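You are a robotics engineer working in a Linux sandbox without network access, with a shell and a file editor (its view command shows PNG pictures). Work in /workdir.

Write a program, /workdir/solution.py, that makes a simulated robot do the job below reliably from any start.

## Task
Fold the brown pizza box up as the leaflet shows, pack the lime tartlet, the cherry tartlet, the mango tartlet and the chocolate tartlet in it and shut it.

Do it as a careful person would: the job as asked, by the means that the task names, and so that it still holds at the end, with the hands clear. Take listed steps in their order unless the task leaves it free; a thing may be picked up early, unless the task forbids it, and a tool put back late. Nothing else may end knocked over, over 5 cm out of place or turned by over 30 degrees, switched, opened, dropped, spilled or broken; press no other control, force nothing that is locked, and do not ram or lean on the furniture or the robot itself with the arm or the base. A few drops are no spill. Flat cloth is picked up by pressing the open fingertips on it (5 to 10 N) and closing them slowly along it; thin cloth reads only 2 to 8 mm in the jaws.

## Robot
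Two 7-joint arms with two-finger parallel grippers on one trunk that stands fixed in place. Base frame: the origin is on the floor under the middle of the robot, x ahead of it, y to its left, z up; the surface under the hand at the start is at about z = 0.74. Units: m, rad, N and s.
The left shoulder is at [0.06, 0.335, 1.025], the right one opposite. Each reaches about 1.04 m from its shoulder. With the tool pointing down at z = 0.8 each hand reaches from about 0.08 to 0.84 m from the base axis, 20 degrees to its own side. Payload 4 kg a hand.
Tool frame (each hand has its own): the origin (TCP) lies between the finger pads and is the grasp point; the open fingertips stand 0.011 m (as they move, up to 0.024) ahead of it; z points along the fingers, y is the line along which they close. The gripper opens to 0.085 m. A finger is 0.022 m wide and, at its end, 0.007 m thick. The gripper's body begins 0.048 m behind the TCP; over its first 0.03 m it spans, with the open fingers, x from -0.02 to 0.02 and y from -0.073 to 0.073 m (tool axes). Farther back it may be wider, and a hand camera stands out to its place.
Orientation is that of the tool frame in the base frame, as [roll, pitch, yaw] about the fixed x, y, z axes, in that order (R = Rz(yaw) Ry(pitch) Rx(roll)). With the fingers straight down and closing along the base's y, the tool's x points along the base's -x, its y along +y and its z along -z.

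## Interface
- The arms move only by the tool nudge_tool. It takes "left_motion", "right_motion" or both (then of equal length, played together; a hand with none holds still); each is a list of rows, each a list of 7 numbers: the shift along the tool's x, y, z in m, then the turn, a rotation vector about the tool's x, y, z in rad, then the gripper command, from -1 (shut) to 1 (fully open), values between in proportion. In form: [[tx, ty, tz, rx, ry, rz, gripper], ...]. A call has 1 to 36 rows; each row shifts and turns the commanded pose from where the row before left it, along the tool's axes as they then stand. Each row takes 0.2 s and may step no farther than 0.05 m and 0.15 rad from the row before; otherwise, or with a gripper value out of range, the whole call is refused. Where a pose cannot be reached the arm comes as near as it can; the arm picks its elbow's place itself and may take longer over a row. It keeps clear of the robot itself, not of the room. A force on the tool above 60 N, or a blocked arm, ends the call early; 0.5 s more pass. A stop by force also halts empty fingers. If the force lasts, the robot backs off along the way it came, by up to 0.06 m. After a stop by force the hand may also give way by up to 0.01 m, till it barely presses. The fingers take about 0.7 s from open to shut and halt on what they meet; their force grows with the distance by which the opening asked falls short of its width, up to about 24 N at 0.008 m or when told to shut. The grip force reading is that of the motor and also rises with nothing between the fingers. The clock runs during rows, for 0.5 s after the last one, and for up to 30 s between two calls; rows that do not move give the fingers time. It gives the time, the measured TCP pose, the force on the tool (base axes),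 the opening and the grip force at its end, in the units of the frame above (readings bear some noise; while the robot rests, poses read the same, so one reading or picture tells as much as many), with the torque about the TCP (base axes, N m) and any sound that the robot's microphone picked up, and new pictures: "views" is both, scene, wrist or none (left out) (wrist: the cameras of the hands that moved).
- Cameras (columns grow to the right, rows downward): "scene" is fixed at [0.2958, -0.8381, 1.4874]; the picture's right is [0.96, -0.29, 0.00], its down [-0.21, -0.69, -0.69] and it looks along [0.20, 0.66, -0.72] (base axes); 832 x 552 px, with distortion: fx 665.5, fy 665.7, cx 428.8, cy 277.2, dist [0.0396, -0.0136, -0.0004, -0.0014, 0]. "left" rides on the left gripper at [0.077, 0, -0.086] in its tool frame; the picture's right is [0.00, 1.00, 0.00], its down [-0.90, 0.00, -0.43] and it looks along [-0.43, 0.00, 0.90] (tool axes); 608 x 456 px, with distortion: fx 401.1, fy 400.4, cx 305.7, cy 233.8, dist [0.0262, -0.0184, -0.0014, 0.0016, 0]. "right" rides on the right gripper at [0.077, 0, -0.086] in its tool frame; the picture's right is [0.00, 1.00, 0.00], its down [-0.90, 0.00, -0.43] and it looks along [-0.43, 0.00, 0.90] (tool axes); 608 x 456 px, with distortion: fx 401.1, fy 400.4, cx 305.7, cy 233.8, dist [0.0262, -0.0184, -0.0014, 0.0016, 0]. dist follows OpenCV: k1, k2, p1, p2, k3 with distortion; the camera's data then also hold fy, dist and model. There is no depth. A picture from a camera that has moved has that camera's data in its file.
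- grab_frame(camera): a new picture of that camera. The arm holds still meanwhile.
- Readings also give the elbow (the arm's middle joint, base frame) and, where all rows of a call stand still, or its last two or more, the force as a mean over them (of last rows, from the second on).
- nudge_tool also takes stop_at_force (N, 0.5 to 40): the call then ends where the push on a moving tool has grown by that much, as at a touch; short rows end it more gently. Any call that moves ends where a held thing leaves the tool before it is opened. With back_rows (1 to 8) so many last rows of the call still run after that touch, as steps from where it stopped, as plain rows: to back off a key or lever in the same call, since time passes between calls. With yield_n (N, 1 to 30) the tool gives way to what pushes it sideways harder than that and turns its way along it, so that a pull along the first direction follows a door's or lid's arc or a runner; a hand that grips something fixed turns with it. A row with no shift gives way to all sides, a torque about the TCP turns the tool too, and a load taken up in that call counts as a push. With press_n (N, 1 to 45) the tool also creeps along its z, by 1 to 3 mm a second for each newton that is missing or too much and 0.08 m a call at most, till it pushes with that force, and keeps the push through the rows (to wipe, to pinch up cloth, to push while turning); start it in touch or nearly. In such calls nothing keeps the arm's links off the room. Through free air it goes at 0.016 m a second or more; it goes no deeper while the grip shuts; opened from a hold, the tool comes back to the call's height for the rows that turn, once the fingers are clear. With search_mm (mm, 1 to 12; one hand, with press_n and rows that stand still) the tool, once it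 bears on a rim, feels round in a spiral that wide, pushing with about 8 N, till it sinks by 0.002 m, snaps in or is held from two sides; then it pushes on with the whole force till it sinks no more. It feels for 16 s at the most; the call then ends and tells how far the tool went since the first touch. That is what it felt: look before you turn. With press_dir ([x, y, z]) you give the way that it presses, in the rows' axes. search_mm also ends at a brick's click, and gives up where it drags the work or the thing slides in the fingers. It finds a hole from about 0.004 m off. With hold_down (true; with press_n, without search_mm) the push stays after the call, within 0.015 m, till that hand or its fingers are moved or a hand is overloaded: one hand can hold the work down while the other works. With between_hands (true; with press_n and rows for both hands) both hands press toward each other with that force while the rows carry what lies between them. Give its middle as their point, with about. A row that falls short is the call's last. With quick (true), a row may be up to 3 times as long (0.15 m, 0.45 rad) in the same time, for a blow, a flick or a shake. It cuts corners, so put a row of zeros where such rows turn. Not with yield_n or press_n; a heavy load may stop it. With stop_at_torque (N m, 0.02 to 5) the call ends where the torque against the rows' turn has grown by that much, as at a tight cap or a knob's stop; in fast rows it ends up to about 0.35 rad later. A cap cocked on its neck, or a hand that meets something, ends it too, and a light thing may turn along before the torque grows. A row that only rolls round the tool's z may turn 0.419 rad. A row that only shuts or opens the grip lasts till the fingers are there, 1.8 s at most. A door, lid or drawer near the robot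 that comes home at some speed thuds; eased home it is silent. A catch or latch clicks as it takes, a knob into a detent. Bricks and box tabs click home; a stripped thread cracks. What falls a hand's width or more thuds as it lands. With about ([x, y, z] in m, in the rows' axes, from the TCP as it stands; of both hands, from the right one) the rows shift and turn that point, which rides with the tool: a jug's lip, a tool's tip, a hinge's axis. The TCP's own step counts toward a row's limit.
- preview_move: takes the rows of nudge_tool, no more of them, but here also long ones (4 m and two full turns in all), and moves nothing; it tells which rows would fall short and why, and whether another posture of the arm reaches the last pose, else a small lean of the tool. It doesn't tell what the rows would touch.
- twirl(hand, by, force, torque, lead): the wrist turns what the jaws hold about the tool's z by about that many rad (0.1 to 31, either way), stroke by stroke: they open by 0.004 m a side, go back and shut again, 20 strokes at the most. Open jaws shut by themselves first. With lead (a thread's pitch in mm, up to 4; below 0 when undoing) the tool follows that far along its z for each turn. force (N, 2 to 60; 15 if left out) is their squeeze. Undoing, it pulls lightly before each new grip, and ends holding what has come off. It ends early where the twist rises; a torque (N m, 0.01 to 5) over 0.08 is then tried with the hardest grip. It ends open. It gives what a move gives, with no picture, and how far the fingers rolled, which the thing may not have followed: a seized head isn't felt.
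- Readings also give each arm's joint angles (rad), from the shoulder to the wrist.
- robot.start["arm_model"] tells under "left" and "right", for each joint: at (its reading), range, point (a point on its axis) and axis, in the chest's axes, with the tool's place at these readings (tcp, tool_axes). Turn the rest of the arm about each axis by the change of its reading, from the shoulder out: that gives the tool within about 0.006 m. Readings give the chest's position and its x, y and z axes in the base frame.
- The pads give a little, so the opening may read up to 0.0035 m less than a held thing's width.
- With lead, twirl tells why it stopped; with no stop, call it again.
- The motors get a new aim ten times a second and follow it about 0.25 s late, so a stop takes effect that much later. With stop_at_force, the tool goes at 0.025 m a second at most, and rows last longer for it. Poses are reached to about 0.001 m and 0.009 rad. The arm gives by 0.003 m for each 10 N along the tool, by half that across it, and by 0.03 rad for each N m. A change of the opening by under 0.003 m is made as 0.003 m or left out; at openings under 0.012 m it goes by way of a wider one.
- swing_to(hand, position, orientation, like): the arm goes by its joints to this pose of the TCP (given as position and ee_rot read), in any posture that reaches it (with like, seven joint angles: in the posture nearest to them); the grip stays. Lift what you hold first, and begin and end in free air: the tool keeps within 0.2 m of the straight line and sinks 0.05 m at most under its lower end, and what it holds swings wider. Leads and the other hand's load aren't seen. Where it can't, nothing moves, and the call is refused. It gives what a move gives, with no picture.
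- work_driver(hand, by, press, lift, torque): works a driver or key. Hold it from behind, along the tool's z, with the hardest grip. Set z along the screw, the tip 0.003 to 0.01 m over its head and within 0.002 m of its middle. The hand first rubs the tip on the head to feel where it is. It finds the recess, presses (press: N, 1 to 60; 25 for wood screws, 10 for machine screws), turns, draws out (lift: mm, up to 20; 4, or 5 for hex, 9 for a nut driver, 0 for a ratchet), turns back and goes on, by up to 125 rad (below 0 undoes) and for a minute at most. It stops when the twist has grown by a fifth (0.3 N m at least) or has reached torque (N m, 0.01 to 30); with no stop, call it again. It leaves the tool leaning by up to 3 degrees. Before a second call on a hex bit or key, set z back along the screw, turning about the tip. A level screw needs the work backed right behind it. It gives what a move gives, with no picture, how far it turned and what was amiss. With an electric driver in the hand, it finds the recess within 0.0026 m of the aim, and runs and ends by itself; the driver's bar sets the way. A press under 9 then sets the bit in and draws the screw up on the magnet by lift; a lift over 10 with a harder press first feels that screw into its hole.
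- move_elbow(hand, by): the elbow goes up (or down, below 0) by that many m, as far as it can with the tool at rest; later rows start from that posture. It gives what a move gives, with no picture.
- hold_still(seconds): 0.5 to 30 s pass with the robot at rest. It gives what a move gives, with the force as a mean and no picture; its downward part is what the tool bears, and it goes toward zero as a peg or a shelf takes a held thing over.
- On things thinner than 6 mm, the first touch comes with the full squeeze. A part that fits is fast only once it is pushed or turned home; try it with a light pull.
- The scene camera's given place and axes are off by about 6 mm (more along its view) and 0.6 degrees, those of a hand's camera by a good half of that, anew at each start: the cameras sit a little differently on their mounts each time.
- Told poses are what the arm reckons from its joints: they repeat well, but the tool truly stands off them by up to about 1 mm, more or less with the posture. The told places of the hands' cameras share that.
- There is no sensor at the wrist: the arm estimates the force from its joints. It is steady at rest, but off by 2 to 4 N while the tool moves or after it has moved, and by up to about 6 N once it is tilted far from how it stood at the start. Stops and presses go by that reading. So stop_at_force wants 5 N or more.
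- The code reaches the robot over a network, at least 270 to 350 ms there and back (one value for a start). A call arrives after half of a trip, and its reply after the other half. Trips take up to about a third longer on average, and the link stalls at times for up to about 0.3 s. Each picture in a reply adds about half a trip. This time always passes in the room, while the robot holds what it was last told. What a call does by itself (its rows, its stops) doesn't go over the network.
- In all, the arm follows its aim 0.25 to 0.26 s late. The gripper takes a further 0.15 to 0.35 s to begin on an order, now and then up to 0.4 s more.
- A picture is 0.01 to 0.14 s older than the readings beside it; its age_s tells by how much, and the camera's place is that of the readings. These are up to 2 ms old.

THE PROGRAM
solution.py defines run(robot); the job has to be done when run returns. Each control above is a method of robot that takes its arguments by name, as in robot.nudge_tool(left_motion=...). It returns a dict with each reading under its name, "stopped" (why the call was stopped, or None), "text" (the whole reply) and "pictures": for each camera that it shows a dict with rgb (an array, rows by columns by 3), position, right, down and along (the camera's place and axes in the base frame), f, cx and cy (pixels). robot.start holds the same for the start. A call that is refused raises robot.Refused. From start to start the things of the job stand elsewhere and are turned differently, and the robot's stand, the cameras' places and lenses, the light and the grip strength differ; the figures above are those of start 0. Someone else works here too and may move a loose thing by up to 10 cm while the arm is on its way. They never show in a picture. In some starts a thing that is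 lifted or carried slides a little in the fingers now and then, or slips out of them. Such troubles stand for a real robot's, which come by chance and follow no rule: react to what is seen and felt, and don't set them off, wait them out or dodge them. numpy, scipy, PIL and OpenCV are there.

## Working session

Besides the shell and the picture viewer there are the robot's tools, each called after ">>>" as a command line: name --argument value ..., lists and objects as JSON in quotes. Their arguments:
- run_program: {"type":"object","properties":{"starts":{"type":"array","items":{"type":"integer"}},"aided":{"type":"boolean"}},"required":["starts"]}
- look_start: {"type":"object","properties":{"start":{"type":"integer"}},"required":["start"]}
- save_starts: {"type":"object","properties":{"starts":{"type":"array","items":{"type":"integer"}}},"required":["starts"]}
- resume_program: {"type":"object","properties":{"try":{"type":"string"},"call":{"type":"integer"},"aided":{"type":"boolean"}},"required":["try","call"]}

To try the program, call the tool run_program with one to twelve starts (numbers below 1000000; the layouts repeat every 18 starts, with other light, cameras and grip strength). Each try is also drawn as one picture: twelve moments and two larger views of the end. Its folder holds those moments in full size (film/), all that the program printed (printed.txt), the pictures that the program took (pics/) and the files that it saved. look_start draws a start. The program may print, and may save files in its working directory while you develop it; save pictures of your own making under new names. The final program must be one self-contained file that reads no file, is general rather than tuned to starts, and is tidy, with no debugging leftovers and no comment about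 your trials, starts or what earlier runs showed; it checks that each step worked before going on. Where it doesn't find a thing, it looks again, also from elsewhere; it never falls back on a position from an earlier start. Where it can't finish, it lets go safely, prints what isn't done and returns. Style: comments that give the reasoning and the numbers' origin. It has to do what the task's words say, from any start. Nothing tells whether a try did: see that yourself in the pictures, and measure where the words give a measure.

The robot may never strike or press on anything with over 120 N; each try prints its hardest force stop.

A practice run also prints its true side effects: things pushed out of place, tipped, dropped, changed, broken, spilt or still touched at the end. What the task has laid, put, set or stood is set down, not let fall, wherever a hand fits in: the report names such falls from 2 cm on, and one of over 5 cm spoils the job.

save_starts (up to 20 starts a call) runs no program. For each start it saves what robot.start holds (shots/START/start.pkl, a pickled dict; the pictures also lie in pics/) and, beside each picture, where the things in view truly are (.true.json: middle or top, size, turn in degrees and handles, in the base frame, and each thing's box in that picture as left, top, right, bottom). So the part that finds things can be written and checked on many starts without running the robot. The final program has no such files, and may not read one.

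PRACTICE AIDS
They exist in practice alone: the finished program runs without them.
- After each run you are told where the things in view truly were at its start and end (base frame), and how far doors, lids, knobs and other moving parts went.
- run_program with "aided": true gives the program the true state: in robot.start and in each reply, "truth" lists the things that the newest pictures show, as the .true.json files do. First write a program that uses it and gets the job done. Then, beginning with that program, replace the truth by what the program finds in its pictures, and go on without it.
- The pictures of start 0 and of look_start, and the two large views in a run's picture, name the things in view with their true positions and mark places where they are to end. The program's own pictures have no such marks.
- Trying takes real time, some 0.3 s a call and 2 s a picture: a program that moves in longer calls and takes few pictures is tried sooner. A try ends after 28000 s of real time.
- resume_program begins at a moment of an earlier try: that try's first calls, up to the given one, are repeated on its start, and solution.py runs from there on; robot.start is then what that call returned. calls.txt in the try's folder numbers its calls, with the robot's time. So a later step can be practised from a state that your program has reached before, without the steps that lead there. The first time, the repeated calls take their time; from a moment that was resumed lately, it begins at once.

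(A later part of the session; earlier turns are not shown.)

```bash
cd /workdir; cut -c1-230 runs/064_start15/log.txt
```

```text
[0] STEP 0 find the things
[1] 2s shoot<survey:641 l[419.2 230.1 349.7] F[ 0.  -0.3  2.6] r[ 419.6 -229.9  349.8] F[-1.  -1.3  0. ]
[2] 10s shoot<shoot_box:641 l[668.4 206.4 229.9] F[ 1.3 -1.6  0.5] r[ 645.7 -116.6  229.5] F[-1.3 -0.3 -0.5]
[2]   refine 0.71 [645.8 -53.3  -7.5] {}
[2]   refine 0.99 [645.1 -53.5  -7.8] {}
[3] 14s shoot<look_out:641 l[599.2 330.2 349.4] F[ 0.8 -1.4  0.2] r[ 599.3 -330.8  349.7] F[ 0.  -1.  -1.4]
[3] END 0 14s box[645.1 -53.5  -7.8] err[ 0.1 -0.5] yaw-8.0
[3] TABLE 469.0 {'lime': array([538. , 327.4,   0. ]), 'cherry': array([ 611.2, -381.2,    0. ]), 'mango': array([724.4, 366. ,   0. ]), 'chocolate': array([ 732., -298.,    0.])} {'left': array([ 0.4,  0.2,  6.7,  0. ,  0.9, -3.5
[3] STEP 1 slide the blank into reach
[4] 19s pick<make_room:753 l[599.3 330.1 349.5] F[ 1.  -0.8 -0.9] r[ 429.2 -430.   259.6] F[ 0.  -1.7 -0.5]
[5] 23s shoot<pick:641 l[537.  328.3  63.3] F[-1.2 -0.5  0.6] g85.2/0.1 r[ 429.6 -430.   259.6] F[-1.1  0.   1.4]
[6] 26s shoot<pick:641 l[576.8 374.8  63.7] F[ 0.3 -1.   3.1] g85.2/0.1 r[ 429.6 -430.   259.6] F[-1.7 -1.2 -0.7]
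[7] 28s pick<make_room:769 l[584.6 383.5  51.5] F[-0.1 -0.5  2.5] g70.4/0.1 r[ 429.6 -430.   259.6] F[-1.6 -1.2 -0.6]
[8] 31s pick<make_room:770 l[585.2 383.1   3.8] F[ 1.4 -1.6 -1.1] g70.4/0.1 r[ 429.6 -430.   259.6] F[-1.6 -1.1 -0.6]
[9] 34s pick<make_room:774 l[584.9 383.2   4.4] F[ 0.9 -1.8 -1. ] g52.0/0.3 r[ 429.6 -430.   259.6] F[-1.6 -1.2 -0.6] stopped in row 5 (left hand): the held thing left the tool; the commanded pose is now the measured one
[10] 36s pick<make_room:774 l[584.9 383.2   4.5] F[ 0.9 -1.9 -1.1] g51.2/5.0 r[ 429.6 -430.   259.6] F[-1.6 -1.2 -0.6]
[11] 38s carry<make_room:794 l[518.3 347.9  14.4] F[-1.7 -1.7  2.2] g51.2/5.1 r[ 429.6 -430.   259.5] F[-1.6 -1.2 -0.5]
[12] 40s carry<make_room:797 l[518.1 347.7   4.5] F[ 0.5 -1.4  0.3] g51.2/4.8 r[ 429.6 -430.   259.6] F[-1.6 -1.2 -0.5]
[13] 42s let_go<carry:811 l[517.6 346.7  70.1] F[-0.8 -1.8  0.4] g63.2/0.1 r[ 429.6 -430.   259.5] F[-1.5 -1.3 -0.5]
[14] 46s shoot<shoot_box:641 l[670.  206.2 229.8] F[-0.1 -3.   0.2] r[ 646.6 -115.5  230.7] F[ 0.3 -1.3  0.4]
[14]   refine 1.00 [645.3 -53.4  -7.8] {}
[14]   LOOK box[645.3 -53.4  -7.8] err[ 0.3 -0.4] yaw-8.0 | 
[15] 52s slide_box<place_blank:883 l[709.1 181.9   2.9] F[  4.4  -4.2 -14.7] r[646.8 -77.2   3.6] F[  4.7   0.2 -13. ]
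[16] 57s slide_box<place_blank:884 l[543.9 158.1   8.4] F[0.5 0.3 0.6] r[ 569.7 -112.4    8.2] F[ 0.7 -1.7  1.2]
[17] 61s shoot<shoot_box:641 l[670.5 207.  228.7] F[ 1.2 -0.8  1. ] r[ 646.6 -115.6  229. ] F[ 0.8 -0.1  0.6]
[17]   refine 0.03 [645.6 -50.2 -10. ] {}
[18] 64s shoot<shoot_box:641 l[576.6 186.3 229. ] F[-0.2 -0.1  1.5] r[ 577.  -138.1  229.5] F[-1.  -2.6 -0.5]
[18]   refine 0.96 [577.7 -74.5   0.5] {}
[18]   LOOK box[577.7 -74.5   0.5] err[-0.3 -0.5] yaw0.0 | 
[18] END 1 64s box[577.7 -74.5   0.5] err[-0.3 -0.5] yaw0.0
[18] STEP 2 fold the near side
[19] 68s approach<start_fold:910 l[-153.   115.   118.8] F[ 1.3 -1.3  0.8] r[  40.5 -115.2  119.3] F[ 0.4 -1.9  0.4]
[20] 70s approach<start_fold:911 l[-153.1   -0.4    6.2] F[ 0.6 -1.1  0.4] r[39.5  0.4 11.7] F[-1.  -1.6 -0.5]
[21] 72s start_fold<crease:979 l[-152.1    0.9   -3.2] F[-1.8  0.7 -1.5] r[39.2  0.1  4.3] F[ -5.6  -0.6 -37.4]
[22] 75s bite<start_fold:937 l[-145.     0.9   -2.6] F[20.7 -1.5  0.6] r[39.2  0.2  4.3] F[ -6.4  -0.9 -36.5]
[23] 78s bite<start_fold:944 l[-144.6    0.7    1.5] F[19.  -3.5  3.1] r[38.9  0.2  4.3] F[ -7.3  -1.1 -36.2]
[24] 80s bite<start_fold:949 l[-149.7   -0.6    0.2] F[-0.9 -0.4 -0.2] r[39.1  0.   4.4] F[ -6.8  -1.  -36.7]
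[25] 82s bite<start_fold:937 l[-145.1    0.8   -3. ] F[20.  -0.4  0.6] r[39.1  0.   4.4] F[ -7.4  -1.1 -36.1]
[26] 87s bite<start_fold:944 l[-136.3    0.6   23.5] F[14.4 -0.7 -2.2] r[38.9  0.   4.4] F[ -8.1  -1.3 -35.8]
[27] 90s bite<start_fold:949 l[-148.4   -0.1    8.8] F[-2.6 -1.5  0.1] r[38.9  0.   4.4] F[ -7.7  -1.2 -36.2]
[28] 98s push_up<crease:965 l[-77.4   0.1  20.5] F[11.3 -4.1 -9.2] r[38.9  0.   4.4] F[ -7.4  -0.7 -36.3]
[29] 99s push_up<crease:965 l[-76.8   0.2  19.8] F[10.5 -3.9 -8.4] r[38.9  0.   4.4] F[ -7.5  -0.7 -36.3]
[30] 101s crease<crease_across:996 l[-75.9   0.2  18.7] F[  9.5  -3.9 -10.1] r[38.9  0.   4.4] F[ -7.6  -0.9 -36.3]
[31] 110s crease<crease_across:997 l[-75.5   0.2  18.3] F[ 8.7 -3.4 -9.6] r[38.9  0.   4.4] F[ -7.5  -0.9 -36.3]
[32] 112s crease<crease_across:998 l[-115.1   -0.2   31.8] F[ 1.  -1.6 -0.9] r[38.9  0.   4.4] F[ -6.9  -0.6 -36.8]
[33] 115s leave<crease:921 l[-114.4  115.3  109.1] F[ 0.2 -2.2 -1.6] r[  37.7 -115.1  109.9] F[-1.  -1.9  0.4]
[34] 119s shoot<shoot_box:641 l[577.  187.8 229.3] F[ 1.7 -1.8  1.9] r[ 577.2 -137.1  230.2] F[-1.   0.3  1.5]
[34]   refine 0.92 [578.4 -75.1   0.5] {'near side': np.float64(87.2)}
[34]   LOOK box[578.4 -75.1   0.5] err[-0.6 -0.1] yaw0.0 near side=87.2/87.2 | left side=87.2 left front ear=-13.4
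[34] END 2 119s box[578.4 -75.1   0.5] err[-0.6 -0.1] yaw0.0 near side=87.2/87.2
[34] STEP 3 fold the far side
[35] 124s approach<start_fold:910 l[-38.7 115.5 119.5] F[ 2.1 -1.2  0.6] r[ 134.4 -119.9  119.3] F[-0.1 -2.  -0.6]
[36] 127s approach<start_fold:911 l[-38.9   0.6  13.8] F[-0.9 -2.  -0.8] r[152.2  -0.6   7.7] F[-0.  -1.4  0.9]
[37] 129s start_fold<crease:979 l[-38.6   0.6   6.8] F[  4.   -1.3 -37.3] r[150.6  -0.1   0.8] F[-2.3 -2.9 -6. ]
[38] 132s bite<start_fold:937 l[-38.9   0.6   6.8] F[  4.8  -1.6 -37.7] r[145.7  -1.3   1. ] F[-22.2  -2.6  -2.1]
[39] 134s bite<start_fold:944 l[-39.3   0.6   6.6] F[  5.8  -2.  -38.2] r[145.4  -1.5   3. ] F[-20.3   0.8   2.5]
[40] 137s bite<start_fold:949 l[-39.4   0.6   6.6] F[  5.1  -1.5 -37.3] r[149.5  -0.2   1.1] F[ 0.4 -0.6  1. ]
[41] 140s bite<start_fold:937 l[-39.4   0.6   6.6] F[  5.6  -1.9 -38. ] r[145.4  -1.    0.8] F[-20.4  -0.8  -3.1]
[42] 145s bite<start_fold:944 l[-39.8   0.4   6.8] F[  6.4  -2.2 -38.4] r[137.7  -0.7  24.9] F[-18.   -2.4  -4.2]
[43] 147s bite<start_fold:949 l[-39.9   0.4   6.8] F[  6.1  -2.  -38.1] r[148.3  -0.2   9.1] F[ 1.  -1.5  1.7]
[44] 155s push_up<crease:965 l[-39.8   0.4   6.8] F[  5.8  -1.8 -37.9] r[75.6 -0.3 21.3] F[ -7.7  -2.6 -12. ]
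[45] 156s push_up<crease:965 l[-39.8   0.4   6.8] F[  5.8  -1.8 -38. ] r[74.7 -0.3 20.3] F[ -8.6  -2.  -10.6]
[46] 165s crease<crease_across:997 l[-39.8   0.4   6.8] F[  5.7  -1.7 -37.8] r[73.9 -0.5 19.3] F[-7.7 -1.8 -9.9]
[47] 168s crease<crease_across:998 l[-39.7   0.3   6.8] F[  5.6  -1.8 -37.8] r[116.4  -0.8  32.7] F[ 0.4 -1.7  0.2]
[48] 172s leave<crease:921 l[-38.9 114.7 108.2] F[-3.  -2.  -2.2] r[  90.3 -126.7  109.5] F[ 1.4 -0.8  1.4]
[49] 175s shoot<shoot_box:641 l[577.  186.7 228.8] F[ 0.8 -0.9 -2.1] r[ 578.4 -137.7  229.5] F[ 0.  -0.8  1.1]
[49]   refine 0.85 [576.7 -75.    0.4] {'far side': np.float64(86.9)}
[49]   LOOK box[576.7 -75.    0.4] err[-0.3  0. ] yaw0.0 far side=86.9/87.1 | right side=87.1 left side=87.2 right front ear=-13.5 left front ear=-13.3
[49] END 3 175s box[576.7 -75.    0.4] err[-0.3  0. ] yaw0.0 far side=86.9/87.1
[49] STEP 4 fold the front ears
[50] 180s approach<fold_ears:910 l[  0.8 126.2 118.8] F[-0.9 -2.3  2.2] r[  -0.5 -130.2  119.6] F[-1.  -0.6  0.2]
[51] 183s approach<fold_ears:911 l[  0.7 125.    3.4] F[  0.6  -2.4 -17.3] r[  -0.6 -130.9   99.7] F[ 1.1 -0.8 -0.2]
[52] 189s fold_ears<<lambda>:1038 l[  0.7 125.    3.4] F[  0.5  -2.2 -17.2] r[-60.8 -73.7   6.1] F[-1.8  0.2 -0.4]
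[53] 194s fold_ears<<lambda>:1040 l[  0.8 125.    3.4] F[  0.5  -2.2 -17.1] r[-61.  -73.8   6.4] F[-1.5  0.3 -0.3]
[54] 197s fold_ears<<lambda>:1042 l[  0.8 125.    3.4] F[  0.4  -2.3 -17.2] r[ -70.3 -113.7   76.3] F[0.2 1.3 1.8]
[55] 204s fold_ears<<lambda>:1038 l[  0.9 125.    3.4] F[  0.5  -2.2 -17.2] r[ 60.3 -72.6   6.3] F[-0.8  1.3  0.7]
[56] 209s fold_ears<<lambda>:1040 l[  0.9 125.1   3.4] F[  0.5  -2.2 -17.1] r[ 60.4 -73.1   6.4] F[-0.9  1.3  0.8]
[57] 212s fold_ears<<lambda>:1042 l[  0.8 125.1   3.4] F[  0.4  -2.  -17. ] r[  68.9 -114.2   76.2] F[-0.  -2.9  2.1]
[58] 214s leave<fold_ears:921 l[  1.1 126.3 109.4] F[-3.3 -1.5  1.6] r[  68.8 -114.5  109.6] F[-0.6 -1.5  2.2]
[59] 218s shoot<shoot_box:641 l[576.2 187.6 229.1] F[-0.2 -0.4  1.1] r[ 576.6 -136.6  230. ] F[-0.5 -0.7  2.5]
[59]   refine 0.97 [576.7 -74.9   0.4] {'near front ear': np.float64(78.1), 'far front ear': np.float64(81.4), 'near side': np.float64(85.1), 'far side': np.float64(85.4)}
[59]   LOOK box[576.7 -74.9   0.4] err[-0.3  0.1] yaw0.0 near front ear=78.1/84.2 far front ear=81.4/83.1 near side=85.1/85.2 far side=85.4/85.1 | left front ear=84.2 right front ear=83.1 left side=85.2 right side=85.1
[59] END 4 218s box[576.7 -74.9   0.4] err[-0.3  0.1] yaw0.0 near front ear=78.1/84.2 far front ear=81.4/83.1
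[59] STEP 5 fold the back ears
[60] 223s approach<fold_ears:910 l[  1.  130.6 118.3] F[-0.8 -0.3 -0.5] r[   0.3 -124.8  119.7] F[ 1.4 -1.5  0.3]
[61] 225s approach<fold_ears:911 l[  1.  130.7  99.1] F[ 0.3 -0.2  0.9] r[   0.4 -124.8    3.6] F[  0.1  -2.9 -16.9]
[62] 232s fold_ears<<lambda>:1038 l[-59.1  73.5   5.3] F[-1.3 -2.7 -0.6] r[   0.4 -124.8    3.6] F[ -0.1  -2.9 -17.1]
[63] 236s fold_ears<<lambda>:1040 l[-59.1  73.4   5.4] F[-1.4 -2.5 -0.8] r[   0.3 -124.8    3.6] F[ -0.   -2.9 -17.1]
[64] 240s fold_ears<<lambda>:1042 l[-68.3 113.2  74. ] F[ 1.3 -0.5  0.8] r[   0.3 -124.8    3.6] F[ -0.   -2.8 -17.3]
[65] 247s fold_ears<<lambda>:1038 l[62.  73.1  4.7] F[ 0.5 -1.9  0.3] r[   0.3 -124.8    3.6] F[ -0.   -2.9 -16.9]
[66] 252s fold_ears<<lambda>:1040 l[61.9 73.2  4.8] F[ 0.7 -1.6  0.6] r[   0.3 -124.8    3.6] F[  0.1  -2.8 -17. ]
[67] 254s fold_ears<<lambda>:1042 l[ 70.6 113.6  74.3] F[-0.  -0.8  1.2] r[   0.3 -124.8    3.6] F[ -0.   -2.7 -16.9]
[68] 257s leave<fold_ears:921 l[ 72.4 113.9 107.8] F[1.5 0.4 0.3] r[   0.  -124.7  110.2] F[ 0.8 -0.5  1.4]
[69] 260s shoot<shoot_box:641 l[576.6 187.6 227.7] F[-0.9  2.5  0.1] r[ 576.6 -136.5  229.8] F[ 0.  -1.1  1.9]
[69]   refine 0.98 [576.7 -74.9   0.4] {'near back ear': np.float64(83.0), 'far back ear': np.float64(83.0), 'near side': np.float64(75.5), 'far side': np.float64(82.7)}
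[69]   LOOK box[576.7 -74.9   0.4] err[-0.3  0.1] yaw0.0 near back ear=83.0/None far back ear=83.0/None near side=75.5/75.8 far side=82.7/82.3 | left front ear=84.1 right front ear=83.1 right side=82.3 left side=75.8
[69] END 5 260s box[576.7 -74.9   0.4] err[-0.3  0.1] yaw0.0 near back ear=83.0/None far back ear=83.0/None
[69] STEP 6 lock the front wall
[70] 265s approach<start_fold:910 l[  1.6  79.4 118.5] F[ 0.2 -3.1  0.6] r[  -0.4 -206.1  120.4] F[ 1.4 -1.8 -0.1]
[71] 268s approach<start_fold:911 l[ 1.2 79.8 12.1] F[1.6 0.7 3.3] r[  -0.6 -206.3    8.2] F[ 0.2 -1.3 -2.1]
[72] 270s start_fold<fold_front:979 l[ 1.6 79.9  3.8] F[ -1.2  -4.8 -32.3] r[  -0.4 -204.9    0.6] F[-1.4  1.  -4.4]
[73] 272s bite<start_fold:937 l[ 1.6 79.9  3.8] F[ -1.1  -5.3 -32.7] r[  -0.2 -198.5    0.7] F[ 2.  11.2 -4.7]
[74] 275s bite<start_fold:944 l[ 1.5 79.5  3.8] F[ -1.   -5.6 -32.7] r[  -0.7 -198.5    2.8] F[ 0.9 11.9  1.2]
[75] 277s bite<start_fold:949 l[ 1.5 79.6  3.8] F[ -1.   -5.6 -32.7] r[  -0.6 -203.     0.9] F[ 1.  -1.2  1.9]
[76] 280s bite<start_fold:937 l[ 1.5 79.6  3.8] F[ -1.1  -5.6 -32.6] r[  -0.3 -198.6    0.5] F[ 0.8 12.3 -2.5]
[77] 286s bite<start_fold:944 l[ 1.5 79.5  3.8] F[ -1.   -6.  -32.8] r[  -0.6 -188.2   39.4] F[1.5 7.3 0.7]
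[78] 288s bite<start_fold:949 l[ 1.5 79.5  3.8] F[ -0.9  -5.9 -32.9] r[  -0.4 -201.9   15. ] F[-0.  -3.1  0.7]
[79] 296s push_up<fold_front:965 l[ 1.4 79.5  3.8] F[ -0.9  -5.9 -32.8] r[ -0.8 -97.2  84.1] F[-2.9  1.5 -2.6]
[80] 298s fold_front<attempt:1063 l[ 1.4 79.5  3.7] F[ -0.7  -5.5 -34.3] r[ -1.2 -66.7  61.2] F[-0.8  0.2 -5.2]
[81] 300s fold_front<attempt:1063 l[ 1.5 79.5  3.7] F[ -0.9  -1.4 -34.9] r[ -0.2 -50.8  46.7] F[  2.7   3.1 -14.9]
[82] 302s fold_front<attempt:1063 l[ 1.4 79.7  3.8] F[ -0.7  -1.7 -35.4] r[ -1.  -53.3  21.7] F[ 2.8 -3.6 -3.6]
[83] 305s fold_front<attempt:1063 l[ 1.4 79.6  3.7] F[ -0.5   2.7 -44.6] r[ -0.8 -63.1   8.4] F[ 0.4 -5.5 -1.7]
[84] 307s fold_front<attempt:1063 l[ 1.5 79.4  3.8] F[  0.6   9.2 -48.2] r[ -0.9 -78.9   5. ] F[  2.1 -12.9   1.5]
[85] 309s fold_front<attempt:1063 l[ 1.5 79.4  3.8] F[  0.8  13.6 -47.6] r[ -1.1 -79.1   5.5] F[  1.4 -25.6   5.2]
[86] 311s fold_front<attempt:1063 l[ 1.4 79.1  3.7] F[  0.4  14.2 -47.5] r[ -1.5 -79.4   5.1] F[  0.7 -28.4   5. ]
[87] 312s fold_front<attempt:1065 l[ 1.4 78.7  3.6] F[  0.   14.6 -47. ] r[ -1.4 -79.6   4.5] F[ -0.5 -28.8 -15.3]
[88] 316s fold_front<attempt:1066 l[ 1.4 78.6  3.8] F[  0.7  -3.3 -30.5] r[ -1.3 -54.9  75.4] F[ 1.4 -0.2  0.8]
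[89] 318s leave<fold_front:921 l[  4.  127.6 107.5] F[ 0.4 -0.3  2.8] r[  -1.8 -103.5  110. ] F[-0.2 -2.4  0.1]
[90] 322s shoot<shoot_box:641 l[577.6 187.8 227.3] F[ 0.2 -0.2 -0.1] r[ 576.4 -137.9  230.1] F[-1.1 -1.1  0. ]
[90]   refine 0.84 [576.3 -75.4   0.1] {'front': np.float64(35.9)}
[90]   LOOK box[576.3 -75.4   0.1] err[-0.7 -0.4] yaw0.0 front=35.9/51.6 | inner wall=70.1 wall top=33.1 front wall=51.6 left front ear=85.2 right front ear=85.0 left side=87.5 right side=87.3
[90]   trouble: the front wall did not lock
[91] 325s withdraw<attempt:223 l[  3.8 263.6 224.9] F[-0.  -0.2 -1.5] r[ -0.1 -62.4 230.1] F[-1.1 -1.1  0. ]
[92] 326s shoot<shoot_box:641 l[578.1 187.4 227.4] F[-0.6 -1.4  3.1] r[ 576.4 -137.8  230.1] F[-1.  -1.1  0. ]
[92]   refine 0.85 [576.3 -75.4   0.1] {'front': np.float64(35.8), 'top': np.float64(80.2), 'inner': np.float64(118.7)}
[92]   LOOK box[576.3 -75.4   0.1] err[-0.7 -0.4] yaw0.0 front=35.8/51.6 top=80.2/33.1 inner=118.7/70.1 | inner wall=70.1 wall top=33.1 front wall=51.6 left front ear=85.2 right front ear=85.0 left side=87.5 right side=87.3
[93] 331s approach<start_fold:910 l[  2.5  80.6 117.3] F[ 0.7 -1.9  0.8] r[  -0.  -193.1  120.8] F[ 0.2 -1.2  0.5]
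[94] 332s approach<start_fold:911 l[ 1.6 80.2 10.7] F[ 1.2 -1.6  1.8] r[   0.2 -193.    61.4] F[ 1.5 -0.2 -1.6]
[95] 334s start_fold<fold_front:977 l[ 2.  80.6  3.7] F[ -1.   -6.1 -36.3] r[  -0.4 -192.9   62.1] F[ 1.4 -0.2 -1.5]
[96] 340s push_up<fold_front:965 l[ 2.  80.5  3.7] F[ -1.3  -5.9 -36.7] r[ -0.7 -97.3  83.5] F[ 1.2 -0.9  0.9]
[97] 343s fold_front<attempt:1063 l[ 2.1 80.3  3.7] F[ -1.9  -4.5 -38.7] r[ -1.8 -68.4  59. ] F[-0.1 -2.4  0.7]
[98] 345s fold_front<attempt:1063 l[ 2.  80.3  3.7] F[ -2.2  -2.1 -39.7] r[ -1.9 -48.9  37.9] F[ 1.5 -1.7 -0.7]
[99] 347s fold_front<attempt:1063 l[ 2.1 80.3  3.8] F[ -2.1  -2.1 -39.7] r[ -1.2 -55.9  20. ] F[-0.3 -2.3  1. ]
[100] 349s fold_front<attempt:1063 l[ 2.  80.4  3.7] F[ -1.7   2.6 -47.4] r[ -0.4 -67.3   8.8] F[ 0.3  1.  -0.3]
[101] 352s fold_front<attempt:1063 l[ 2.  80.6  3.6] F[ -0.8   8.4 -50.3] r[  1.1 -88.7   5.9] F[-0.6 -1.7  2.8]
[102] 354s fold_front<attempt:1063 l[ 2.1 80.8  3.6] F[ -1.2  13.  -49. ] r[  2.8 -98.4   8.2] F[-0.3 -6.  -1.9]
[103] 356s fold_front<attempt:1063 l[ 2.4 81.4  3.5] F[ -1.1  12.5 -49.3] r[   2.1 -103.     7.8] F[-1.4 -5.7 -2. ]
[104] 358s fold_front<attempt:1065 l[ 2.4 81.7  3.5] F[ -1.8  13.1 -49.2] r[   2.  -121.     4.4] F[  0.4  -9.9 -13.6]
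[105] 361s fold_front<attempt:1066 l[ 2.5 81.8  3.6] F[  1.5  -2.6 -33.5] r[  2.7 -79.2  78.4] F[-0.8 -1.1  2.4]
[106] 364s leave<fold_front:921 l[  6.2 117.5 106.8] F[ 0.4 -0.9  2.5] r[   3.2 -115.8  109.9] F[ 0.5 -1.1 -0.1]
[107] 368s shoot<shoot_box:641 l[579.4 188.7 226.4] F[-1.5 -1.3  0.1] r[ 576.  -139.3  230.6] F[-0.5 -0.6  0.6]
[107]   refine 0.55 [577.5 -74.3   0.1] {'front': np.float64(16.4)}
[108] 371s shoot<shoot_box:641 l[581.5 186.6 226.5] F[0.3 0.6 1.9] r[ 578.4 -141.7  230.4] F[-0.2 -1.8  0.5]
[108]   refine 0.46 [577.5 -74.5   0.1] {'front': np.float64(14.7)}
[108]   LOOK box[578.3 -77.4   0.1] err[ 0.3 -3.4] yaw0.0 front=89.5/15.9 | inner wall=68.1 right front ear=83.1 left front ear=84.2 wall top=31.7 front wall=15.9 right side=87.3 left side=87.5
[108]   trouble: the box does not look as it should
[108] END 6 371s box[578.3 -77.4   0.1] err[ 0.3 -3.4] yaw0.0 front=89.5/15.9 top=80.0/31.7 inner=99.0/68.1
[108] FAILED 6 lock the front wall
```

```bash
cd /workdir; cat dev/f1.py; ls runs/059*; cut -c1-220 runs/059_start1/printed.txt | tail -60
```

```text
class Hinge:
    def __init__(s,H,u,L): s.H=np.asarray(H,float); s.u=np.asarray(u,float); s.L=L
    def rad(s,t): return cosd(t)*s.u+sind(t)*Z
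    def tan(s,t): return -sind(t)*s.u+cosd(t)*Z
    def at(s,t,lam,d,cam,f=None,n=None,off=0):
        z=-Z*cosd(lam)-s.u*sind(lam); nn=-s.u*cosd(lam)+Z*sind(lam)
        C=s.H+s.L*s.rad(t)-1.3*s.tan(t)+off*s.u
        E=C+d*z if t+lam<90 else C-d*s.rad(t)
        return W(E-11*nn,z,cam,0,f,n)
def hold_path(at,lean,cam,f):
    z=unit(-Z-lean); R=frame(z,cam); up=11*abs(R[2,0])+5*abs(R[2,1])
    return [W(A(*at,90),z,cam,0),W(A(*at,2.6+up+8))],[W(A(*at,2.6+up),n=2),W(f=f,n=3)]
def clear(b,*hands,z=100):
    b.go(**{h:[W(A(*b.tip(h)[:2],b.tip(h)[2]+3),n=2),W(A(*b.tip(h)[:2],z))] for h in hands})
def lift(b,p,h,hg,cam,hold,N=21,Ty=6,rises=(3,25)):
    u=hg.u; deg=lambda mm: np.degrees(np.arcsin(mm/hg.L))
    def f(t): return -N*np.interp(t,[15,35],[1,0.8])*hg.rad(t)+Ty*min(1,0.13+0.095*t)*hg.tan(t)
    s=hg.at(0,0,0,cam,off=7)
    b.go(**{h:hold[0],p:[W(s.tip+90*Z,s.z,cam,0),W(s.tip+8*Z)]})
    b.go(**{h:hold[1],p:[hg.at(0,0,0,cam,-4*Z,3,off=5)]})
    for rise in rises:
        b.go(**{p:[hg.at(0,0,0,cam,-4*Z,2,off=3),W(n=2),hg.at(0,0,0,cam,-4*Z),W(f=-N*u-3*Z,n=3),W(n=2)]})
        d=(b.tip(p)-hg.at(0,0,0,cam).tip)@u; hg.H=hg.H+d*u; print('  edge',round(d,1),b.force(p))
        ts=deg(np.r_[0,0,np.arange(1,min(rise,6),1.0),np.arange(6,rise,2.0),rise])
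        b.go(**{p:[hg.at(0,0,0,cam,-N*u-3*Z,2)]+[hg.at(t,0,0,cam,f(t)) for t in ts]}); print('  up',b.tip(p),b.force(p))
        t=0.35*ts[-1]
        b.go(**{p:[hg.at(x,0,0,cam,-0.7*N*hg.rad(x)) for x in np.linspace(ts[-1],t,5)[1:]]+[hg.at(t,0,0,cam,None,3,off=4)]})
def crease(b,p,hg,cam,top,ears=0.6,lam=12,Ty=6,t0=12,N=13,dwell=8,back=None):
    L=lambda t: np.interp(t,[50,top],[0,lam]); d0=hg.L*sind(t0)-1.5; D=lambda t: np.interp(t,[t0,50,70],[d0,12,9])
    def f(t):
        T=Ty*min(1,0.2+(t-t0)/25); n=min(N,1.1*Ty/max(sind(t),0.01))
        return -n*hg.u+Z*(T-n*sind(t))/cosd(t) if t<40 else (-hg.u*Ty/sind(t) if t<90 else (T+ears*max(0,t-131))*hg.tan(t))
    b.go(**{p:[hg.at(t0,0,d0,cam,None,2,off=4),W(n=2),hg.at(t0,0,d0,cam,f(t0),3)]+[hg.at(t,L(t),D(t),cam,f(t)) for t in [*np.arange(t0,45,3),*np.arange(48,top-3,6),top-3,top-3,top-3]]})
    if not dwell: return
    aim=top-3
    for k in range(3):
        e=b.tip(p)+11*(-hg.u*cosd(lam)+Z*sind(lam))-hg.H; now=np.degrees(np.arctan2(e[2],e@hg.u)+1.3/np.hypot(e[2],e@hg.u)); print('  now',round(now,1))
        if now>top-1: break
        aim+=top-now; b.go(**{p:[hg.at(aim,lam,9,cam,f(top),2),W(n=2)]})
    b.r.hold_still(seconds=dwell); b.calls+=1; b.rep('top',hands=p[0])
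    b.go(**{p:[hg.at(t,L(t),9,cam,Ty*hg.tan(t)*max(0,(t/top-0.6)/0.4)) for t in np.arange(top,0.6*top-15,-8)]})
def ear(b,p,sx,sy,top,side=86):
    # ear frame: hinge foot H, e = along the straight ear, n = inward normal of the side
    H=A(sx*(91.4+22*cosd(side)),sy*93.3,0); e=sy*Y; n=-sx*X
    def at(t,r,z=6.5):
        d=cosd(t)*e+sind(t)*n; m=-sind(t)*e+cosd(t)*n
        corner=A(11*np.sign(m[0]),9*np.sign(m[1]),0)
        soft=A(11*np.clip(m[0]*4,-1,1),9*np.clip(m[1]*4,-1,1),0)
        return W(H+r*d-1.3*m-soft+z*Z,-Z,-X,0)
    s=at(-42,36)
    b.go(**{p:[W(s.tip+70*Z,-Z,-X,0),s]+[at(t,36) for t in [*np.arange(-30,top,10),top]]})
    b.r.hold_still(seconds=4); b.calls+=1; 
    w=[at(t,36) for t in np.arange(top,0.6*top-20,-12)]
    b.go(**{p:w+[W(w[-1].tip+70*Z)]})
def tray(b,F,L):
    for s,p,h in ((-1,F,L),(1,F,L)):
        hg=Hinge(A(s*91.4,0,1.3),s*X,43.3)
        if s>0: b.go(**{h:[W(A(40,170,100),-Z)]}); b.go(**{p:[W(A(-90,-60,100),-Z),W(A(150,-60,100)),W(A(153,0,90))]})
        lift(b,p,h,hg,-X,hold_path((-s*40,0),-s*(0.42 if s>0 else 0.15)*X,-X,A(s*8,0,-36)))
        crease(b,p,hg,-X,145); clear(b,p,h); b.rep('side',hands='')
    for sy,p,h,at in ((-1,F,L,(0,130)),(1,L,F,(0,-120))):
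        hp=hold_path(at,-sy*0.3*Y,-X,-15*Z)
        b.go(**{h:hp[0]+hp[1],p:[W(A(0,sy*130,100),-Z,-X)]})
        for sx in (-1,1): ear(b,p,sx,sy,146)
        clear(b,h); b.rep('ears',hands='')

def front_up(b,F,L):
    hg=Hinge(A(0,-96.6,1.3),-Y,91.4)
    b.go(**{L:[W(A(0,60,100),-Z)],F:[W(A(0,-195,100),-Z,Y)]})
    lift(b,F,L,hg,Y,hold_path((0,80),0.6*Y,-X,A(0,-4,-36)),N=12,Ty=3,rises=(3,40))
    crease(b,F,hg,Y,100,lam=0,Ty=3,t0=8,N=8,dwell=0); b.rep('up')
def wallpt(al,r):
    wt=np.interp(al,[0,90,130,150,165,180],[0,66,88,93,85,70])
    return A(-96.6,44.2)+6.9*A(sind(wt),cosd(wt))+r*A(sind(al),cosd(al))+1.3*A(-cosd(al),sind(al))
def front_over(b,F,L):
    K=['inner wall','wall top','front wall','left side','left front ear','right front ear']
    def at(al,r,f=None,n=2):
        c=wallpt(al,r); lean=np.interp(al,[120,160],[0,0.1])
        return W(A(0,c[0]+np.interp(al,[70,90],[-11,11]),c[1]-11*lean),-Z-lean*Y,Y,0,220/(r+3)*A(0,cosd(al),-sind(al)) if f is None else A(0,*f),n)
    def go(tag,*w,hold=None):
        b.go(**{F:list(w)},**({L:[W(f=A(0,*hold),n=sum(x.n for x in w))]} if hold else {}),views='wrist'); b.rep(tag,hands=F[0],keys=K)
    go('70',*[at(a,36) for a in (30,40,50,60,70)],hold=(-3,-38))
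    go('100',at(80,35),at(90,33),at(100,33),hold=(0,-38))
    go('130',at(110,33),at(120,34),at(130,35))
    go('155',at(140,36),at(148,37),at(155,38),hold=(5,-46))
    go('165',at(160,38,(-14,-1)),at(165,38,(-22,0),3),hold=(12,-50))
    go('175',at(170,38,(-26,1),3),at(175,38,(-28,2),3),hold=(17,-50))
    go('180',at(180,38,(-28,0),4),W(n=2))
    t=b.tip(F)
    go('down',W(t-2*Z,f=A(0,-26,-14),n=4))
    go('off',W(t+A(0,2,0),n=4),W(t+A(0,12,3),n=3),W(t+A(0,25,30),n=3),W(t+A(0,25,70),n=2),hold=(0,-30))
calls.txt
film
film.png
pics
printed.txt
solution.py
state.jsonl
  edge -1.7 [-0.9 11.2 -2.7]
  up [  -1.3 -197.2    2.3] [ 0.1 12.   1.1]
  edge -0.1 [-0.3 10.6 -2.6]
  up [  -0.6 -185.6   39.4] [ 0.2  7.2 -1.3]
[60] up |l [-0.9 79.9  3. ] F[ -1.3  -2.  -29.9] |r [ -0.9 -95.5  83.3] F[ 0.6  3.2 -0.8] iw=7.0 wt=19.7 rbe=86.1 lbe=82.7 fw=85.7 rfe=88.9 lfe=88.8 rs=84.3 ls=83.2 box[-2.9  1.3] 6.0
[62] 70 |r [ -1.4 -68.   61.4] F[-0.7  0.8 -4.9] iw=12.3 wt=57.3 fw=91.0 lfe=97.0 rfe=96.4 ls=83.7 box[0. 0.] 6.0
[64] 100 |r [ -1.5 -48.4  42.1] F[ 0.7  3.1 -8.7] iw=41.5 wt=61.3 fw=91.0 rfe=97.9 ls=85.0 box[0. 0.] 6.0
[66] 130 |r [ -2.  -52.5  21. ] F[ 0.4  0.9 -4.3] iw=48.2 wt=86.4 fw=89.9 rfe=92.6 ls=88.7 box[0. 0.] 6.0
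[68] 155 |r [ -1.3 -62.9   8.6] F[-0.4 -3.6 -1.7] iw=60.8 wt=96.9 fw=88.5 ls=90.0 box[0. 0.] 6.0
[70] 165 |r [ -1.4 -67.2   9.6] F[ -0.6 -20.6  -1.8] iw=81.4 wt=83.3 fw=88.4 ls=89.9 box[0. 0.] 6.0
[72] 175 |r [ -1.4 -78.7  10.1] F[  1.5 -22.4  -3.9] iw=107.7 wt=72.6 fw=89.8 lfe=89.6 rfe=89.6 ls=89.9 box[-0.1 -1. ] 6.0
[74] 180 |r [ -1.5 -78.8   9.8] F[  2.3 -27.4  -5.4] iw=104.5 wt=75.9 fw=89.7 lfe=89.5 rfe=89.5 ls=89.9 box[-0.1 -1. ] 6.0
[76] down |r [ -1.5 -78.8   7.9] F[ -1.7 -25.4 -11. ] iw=100.4 wt=80.2 fw=89.6 lfe=89.5 rfe=89.5 ls=89.9 box[-0.1 -1. ] 6.0
  !! heard: click, click
[78] off |r [ -1.6 -54.8  80.3] F[-1.   1.8  0.5] wt=80.2 iw=98.7 fw=89.4 lfe=89.6 rfe=89.6 ls=89.9 box[0. 0.] 6.0
```

```bash
cd /workdir; grep -n -A22 "STEP 6" runs/064_start0/log.txt | cut -c1-200; echo; grep -A60 "STEP 4" runs/064_start5/log.txt | cut -c1-260
```

```text
101:[70] STEP 6 lock the front wall
102-[71] 272s approach<start_fold:910 l[  -0.8 -206.2  118.5] F[-0.   2.3  0.3] r[ -0.3  79.  117.4] F[ 0.  -0.3  1.5]
103-[72] 274s approach<start_fold:911 l[  -0.9 -206.3    6.1] F[-0.1 -0.1  0.6] r[-0.4 80.   9.8] F[-0.3 -0.2  2.2]
104-[73] 276s start_fold<fold_front:979 l[  -0.9 -205.5    0.5] F[ 0.1  2.3 -7.8] r[-0.  79.7  2.9] F[ -0.6  -4.5 -34.8]
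105-[74] 279s bite<start_fold:937 l[  -0.8 -200.1    0.2] F[ 0.8 14.  -6.8] r[-0.  79.8  2.9] F[ -0.2  -5.  -35.2]
106-[75] 281s bite<start_fold:944 l[  -1.  -199.2    0.8] F[-0.4 13.2 -0.1] r[-0.  81.   2.9] F[ -0.   -5.1 -35.4]
107-[76] 283s bite<start_fold:949 l[  -0.6 -202.1    0.4] F[ 0.3 -1.7 -3.8] r[-0.  81.   2.9] F[ -0.2  -5.  -35.3]
108-[77] 286s bite<start_fold:937 l[  -0.8 -199.1    0.4] F[ 1.  13.4 -7.2] r[-0.1 81.1  2.9] F[ -0.3  -4.8 -35.3]
109-[78] 292s bite<start_fold:944 l[  -0.9 -189.6   37.4] F[ 0.6  8.9 -0.6] r[-0.1 81.4  2.9] F[ -0.1  -5.3 -35.7]
110-[79] 295s bite<start_fold:949 l[  -1.5 -202.4   12.3] F[ 1.1  1.  -1.6] r[-0.1 81.4  2.9] F[ -0.1  -5.2 -35.7]
111-[80] 302s push_up<fold_front:965 l[ -0.9 -97.9  81.3] F[ 0.6  2.8 -1.4] r[-0.1 81.4  2.9] F[ -0.1  -5.2 -35.8]
112-[81] 305s fold_front<attempt:1063 l[ -1.2 -67.2  59.6] F[ 1.   2.7 -6.3] r[-0.1 81.5  2.8] F[ -0.2  -4.1 -38.5]
113-[82] 307s fold_front<attempt:1063 l[  0.4 -49.4  43.6] F[  1.9   4.1 -16.2] r[-0.1 81.4  2.8] F[  0.2  -2.3 -38.4]
114-[83] 309s fold_front<attempt:1063 l[ -0.8 -51.2  20.7] F[ 1.   0.  -5.5] r[-0.1 81.4  2.8] F[  0.4  -2.4 -38.7]
115-[84] 311s fold_front<attempt:1063 l[ -2.2 -61.6   5.3] F[ 2.4 -4.5  0.9] r[-0.  81.3  2.9] F[  0.6   4.  -45. ]
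116-[85] 313s fold_front<attempt:1063 l[ -1.8 -68.2   4.3] F[  1.8 -19.2  -1.1] r[-0.1 81.4  2.7] F[  0.5  10.7 -49.4]
117-[86] 315s fold_front<attempt:1063 l[ -1.7 -78.8   4.3] F[  0.2 -21.    1.1] r[-0.1 81.4  2.7] F[  1.   14.2 -48.2]
118-[87] 317s fold_front<attempt:1063 l[ -1.7 -79.    4.3] F[ -1.  -26.9   2. ] r[ 0.  81.2  2.8] F[  1.3  14.2 -48.1]
119-[88] 319s fold_front<attempt:1065 l[ -1.6 -79.3   4.1] F[  0.4 -24.6 -21.7] r[ 0.  81.   2.8] F[  1.1  14.2 -47.3]
120-[89] 322s fold_front<attempt:1066 l[ -1.9 -54.1  71.8] F[-0.4  0.2  0. ] r[-0.1 81.2  3. ] F[ -0.4  -0.5 -29. ]
121-[90] 324s leave<fold_front:921 l[  -2.1 -101.5  107.7] F[0.1 0.2 0.3] r[  0.  129.1 107.3] F[-0.2 -0.9  1.6]
122-[91] 328s shoot<shoot_box:641 l[ 501.7 -137.3  227.5] F[0.7 0.5 0. ] r[504.9 187.2 227.2] F[ 0.5 -0.7  0.3]
123-[91]   refine 0.79 [500.8  75.9   0.5] {'front': np.float64(34.1)}

[59] STEP 4 fold the front ears
[60] 221s approach<fold_ears:910 l[  1.9 125.1 118.8] F[ 1.  -0.7  0.1] r[  -0.1 -128.5  116.1] F[-0.5 -2.4  0.5]
[61] 224s approach<fold_ears:911 l[  2.  125.5   2.9] F[  2.    0.3 -18. ] r[   0.6 -128.5   97.2] F[ 0.6 -2.8 -1.1]
[62] 230s fold_ears<<lambda>:1038 l[  6.1 133.2   3. ] F[ -1.6  -6.7 -15.9] r[-63.5 -81.7   3.2] F[ 3.1 16.5 -4.3]
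[63] 235s fold_ears<<lambda>:1040 l[  6.1 133.3   3. ] F[ -1.5  -6.7 -15.8] r[-63.7 -80.9   3. ] F[ 3.4 15.3 -4. ]
[64] 237s fold_ears<<lambda>:1042 l[  5.4 131.    2.9] F[ -1.4  -4.5 -15.1] r[ -69.6 -112.2   74.1] F[-0.5 -1.8  0.9]
[65] 244s fold_ears<<lambda>:1038 l[  5.3 129.9   2.8] F[ -1.3  -3.5 -14.8] r[ 61.2 -70.1   4.5] F[ 3.7 -1.9 -2.6]
[66] 249s fold_ears<<lambda>:1040 l[  5.2 129.6   2.8] F[ -1.2  -3.3 -14.8] r[ 61.4 -70.2   4.5] F[ 3.3 -1.8 -2.8]
[67] 252s fold_ears<<lambda>:1042 l[  5.2 129.5   2.8] F[ -1.2  -3.  -14.7] r[  70.  -111.1   73.9] F[ 0.2 -2.2 -0.4]
[68] 254s leave<fold_ears:921 l[  7.  129.8 108.4] F[-0.3  1.4  1.1] r[  70.7 -108.6  106.6] F[-0.1 -2.4  0.6]
[69] 257s shoot<shoot_box:641 l[525.3 185.3 228.7] F[0.  2.4 2.4] r[ 524.4 -136.1  227.2] F[-1.5 -1.1  0. ]
[69]   refine 0.33 [524.6 -59.4  -1.3] {'near front ear': np.float64(83.0), 'far front ear': np.float64(83.0), 'near side': np.float64(95.3), 'far side': np.float64(85.7)}
[70] 260s shoot<shoot_box:641 l[537.  209.6 228.7] F[-1.1  2.1  0.1] r[ 529.1 -111.6  226.6] F[-1.7 -1.4  0.5]
[70]   refine 0.96 [526.8 -53.4  -2.2] {'near front ear': np.float64(79.1), 'far front ear': np.float64(71.3), 'near side': np.float64(93.5), 'far side': np.float64(88.0)}
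[70]   LOOK box[526.8 -53.4  -2.2] err[-0.2  2.6] yaw-2.0 near front ear=79.1/94.3 far front ear=71.3/75.7 near side=93.5/94.5 far side=88.0/88.5 | right front ear=75.7 left front ear=94.3 right side=88.5 left side=94.5
[70] END 4 260s box[526.8 -53.4  -2.2] err[-0.2  2.6] yaw-2.0 near front ear=79.1/94.3 far front ear=71.3/75.7
[70] STEP 5 fold the back ears
[71] 266s approach<fold_ears:910 l[  2.2 130.9 117.9] F[-0.3  1.6  0.5] r[   0.  -122.6  116.7] F[-0.1 -1.9 -0.8]
[72] 269s approach<fold_ears:911 l[  1.7 130.4  98.6] F[0.3 0.  2.5] r[   0.3 -121.8    2.7] F[  1.9  -1.7 -21.9]
[73] 275s fold_ears<<lambda>:1038 l[-59.   73.8   4.5] F[-1.9  0.4  1.9] r[   0.3 -121.8    2.7] F[  1.9  -1.8 -21.9]
[74] 280s fold_ears<<lambda>:1040 l[-59.   74.    4.7] F[-1.5  0.3  1.8] r[   0.3 -121.8    2.7] F[  1.9  -1.8 -22. ]
[75] 283s fold_ears<<lambda>:1042 l[-68.2 113.2  74.6] F[-0.5 -0.5  3.1] r[   0.3 -121.8    2.7] F[  1.9  -1.8 -21.9]
[76] 289s fold_ears<<lambda>:1038 l[62.1 73.1  5. ] F[0.9 0.4 2.5] r[   0.3 -121.8    2.7] F[  2.   -1.8 -22. ]
[77] 294s fold_ears<<lambda>:1040 l[62.3 73.2  5.2] F[1.  0.9 2.4] r[   0.3 -121.8    2.7] F[  1.8  -1.9 -22. ]
[78] 297s fold_ears<<lambda>:1042 l[ 71.7 113.9  74.7] F[-1.5  1.   2.2] r[   0.4 -121.8    2.7] F[  1.7  -2.  -21.7]
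[79] 299s leave<fold_ears:921 l[ 73.6 113.7 108.3] F[-1.  -0.6  1.2] r[   0.6 -119.9  107.3] F[ 0.5 -1.5  0.5]
[80] 303s shoot<shoot_box:641 l[536.5 207.7 228.4] F[0.7 3.1 2.6] r[ 527.2 -112.6  227.2] F[ 1.5 -2.9  2.1]
[80]   refine 0.91 [527.  -53.4  -2.1] {'near back ear': np.float64(83.0), 'far back ear': np.float64(83.0), 'near side': np.float64(76.5), 'far side': np.float64(78.5)}
[80]   LOOK box[527.  -53.4  -2.1] err[0.  2.6] yaw-2.0 near back ear=83.0/None far back ear=83.0/None near side=76.5/77.4 far side=78.5/78.8 | right front ear=75.7 left front ear=55.0 right side=78.8 left side=77.4
[80] END 5 303s box[527.  -53.4  -2.1] err[0.  2.6] yaw-2.0 near back ear=83.0/None far back ear=83.0/None
[80] STEP 6 lock the front wall
[81] 308s approach<start_fold:910 l[  2.3  80.3 117.4] F[0.5 1.  0.8] r[   0.5 -203.7  117.4] F[-0.1 -3.  -0.5]
[82] 309s approach<start_fold:911 l[ 1.7 80.1 10.6] F[-0.2  2.9 -0.8] r[  -0.  -203.3    4.5] F[ 0.4 -2.8 -1.4]
[83] 311s start_fold<fold_front:979 l[ 2.  80.2  3.3] F[ -2.3  -0.4 -33.7] r[  -0.4 -202.    -0.4] F[ 2.6 -1.8 -9.7]
[84] 314s bite<start_fold:937 l[ 2.  80.4  3.3] F[ -1.7  -1.2 -34.1] r[   0.1 -201.    -0.3] F[ 3.7 15.8 -9.7]
[85] 316s bite<start_fold:944 l[ 2.  82.7  3.3] F[ -1.3  -2.  -34.6] r[  -0.  -198.6    0. ] F[ 0.7 12.   0. ]
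[86] 318s bite<start_fold:949 l[ 2.1 83.   3.3] F[ -1.3  -1.8 -34.5] r[  -0.  -199.    -0.4] F[ 0.5 -3.2 -3.2]
[87] 321s bite<start_fold:937 l[ 2.  83.   3.3] F[ -1.4  -2.  -34.3] r[   0.1 -198.4   -0.4] F[ 2.1 12.5 -9. ]
[88] 328s bite<start_fold:944 l[ 2.  83.   3.2] F[ -1.   -2.9 -34.8] r[   0.  -188.    37.5] F[ 0.3  8.  -0.3]
[89] 330s bite<start_fold:949 l[ 1.9 83.1  3.2] F[ -0.9  -2.9 -34.9] r[  -0.5 -199.6   12.4] F[-0.9 -2.8 -0.1]
[90] 337s push_up<fold_front:965 l[ 2.  83.   3.2] F[ -1.   -3.  -34.8] r[ -0.4 -94.5  81.2] F[ 1.  -0.5 -1.4]
[91] 340s fold_front<attempt:1063 l[ 2.  83.   3.2] F[  0.4  -3.9 -38.7] r[ -1.7 -66.4  58.3] F[ 3.3  1.5 -7.2]
[92] 342s fold_front<attempt:1063 l[ 2.  82.9  3.2] F[ -0.7  -0.4 -37.7] r[ -0.5 -46.   41.6] F[ -0.    0.9 -11. ]
[93] 344s fold_front<attempt:1063 l[ 2.  82.9  3.2] F[ -0.6  -0.5 -37.8] r[ -1.9 -52.   16.7] F[ 2.  -1.3 -0.2]
[94] 346s fold_front<attempt:1063 l[ 2.  83.   3.1] F[  0.    4.1 -45. ] r[ -1.3 -63.6   4.3] F[ 1.2 -1.6 -1.2]
[95] 347s fold_front<attempt:1063 l[ 2.  83.1  3. ] F[ -0.3  11.  -49.6] r[  0.3 -83.8   4.1] F[ 1.  -4.9 -2. ]
[96] 349s fold_front<attempt:1063 l[ 2.  83.4  2.9] F[  1.   16.5 -49.3] r[ -0.1 -91.9   4.8] F[ 2.1 -7.7 -1.9]
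[97] 351s fold_front<attempt:1063 l[ 2.  83.7  2.7] F[  1.   16.3 -49.6] r[ -0.1 -96.8   4.2] F[ 2.1 -6.9 -3.2]
[98] 353s fold_front<attempt:1065 l[ 2.  83.7  2.7] F[ -0.3  15.9 -48.4] r[   0.5 -104.2    3.6] F[  1.8 -17.1 -23.4]
[99] 356s fold_front<attempt:1066 l[ 2.  83.5  3.1] F[ -0.3   0.2 -31.1] r[ -0.6 -69.6  71.7] F[-0.2 -1.9  0.4]
[100] 359s leave<fold_front:921 l[  4.7 122.  108.7] F[ 0.6  2.5 -0.1] r[   0.5 -105.4  107.1] F[-0.2 -4.3 -0.2]
[101] 362s shoot<shoot_box:641 l[537.5 209.1 228.3] F[-0.2 -0.5  1.6] r[ 528.5 -113.1  226.7] F[ 0.3 -1.1 -0.4]
[101]   refine 0.44 [526.8 -52.   -2.2] {'front': np.float64(20.1)}
[102] 365s shoot<shoot_box:641 l[537.6 209.4 227.9] F[-0.9  2.4  0.5] r[ 528.4 -112.6  226.9] F[-0.5 -1.4 -0.2]
[102]   refine 0.47 [527.  -51.9  -2.1] {'front': np.float64(19.9)}
[102]   LOOK box[527.  -53.4  -2.1] err[0.  1.6] yaw-2.0 front=89.5/19.3 | inner wall=41.9 right front ear=75.7 left front ear=59.4 wall top=20.4 front wall=19.3 right side=82.0 left side=81.1
[102]   trouble: the box does not look as it should
[103] 367s withdraw<attempt:223 l[541.2 210.3 226.4] F[2.  1.2 0.7] r[ 529.1 -109.6  224.2] F[ 0.  -0.5  0. ]
[104] 369s shoot<shoot_box:641 l[537.6 208.9 228. ] F[-1.5  0.5  1.4] r[ 528.5 -112.9  226.6] F[ 1.2 -1.9  0.2]
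[104]   refine 0.69 [526.9 -51.8  -2.1] {'front': np.float64(20.5), 'top': np.float64(-0.8), 'inner': np.float64(61.9)}
[105] 371s shoot<shoot_box:641 l[537.4 208.7 228.1] F[-0.2  1.6  1.2] r[ 528.6 -112.5  227.1] F[ 0.9 -2.   1.1]
```

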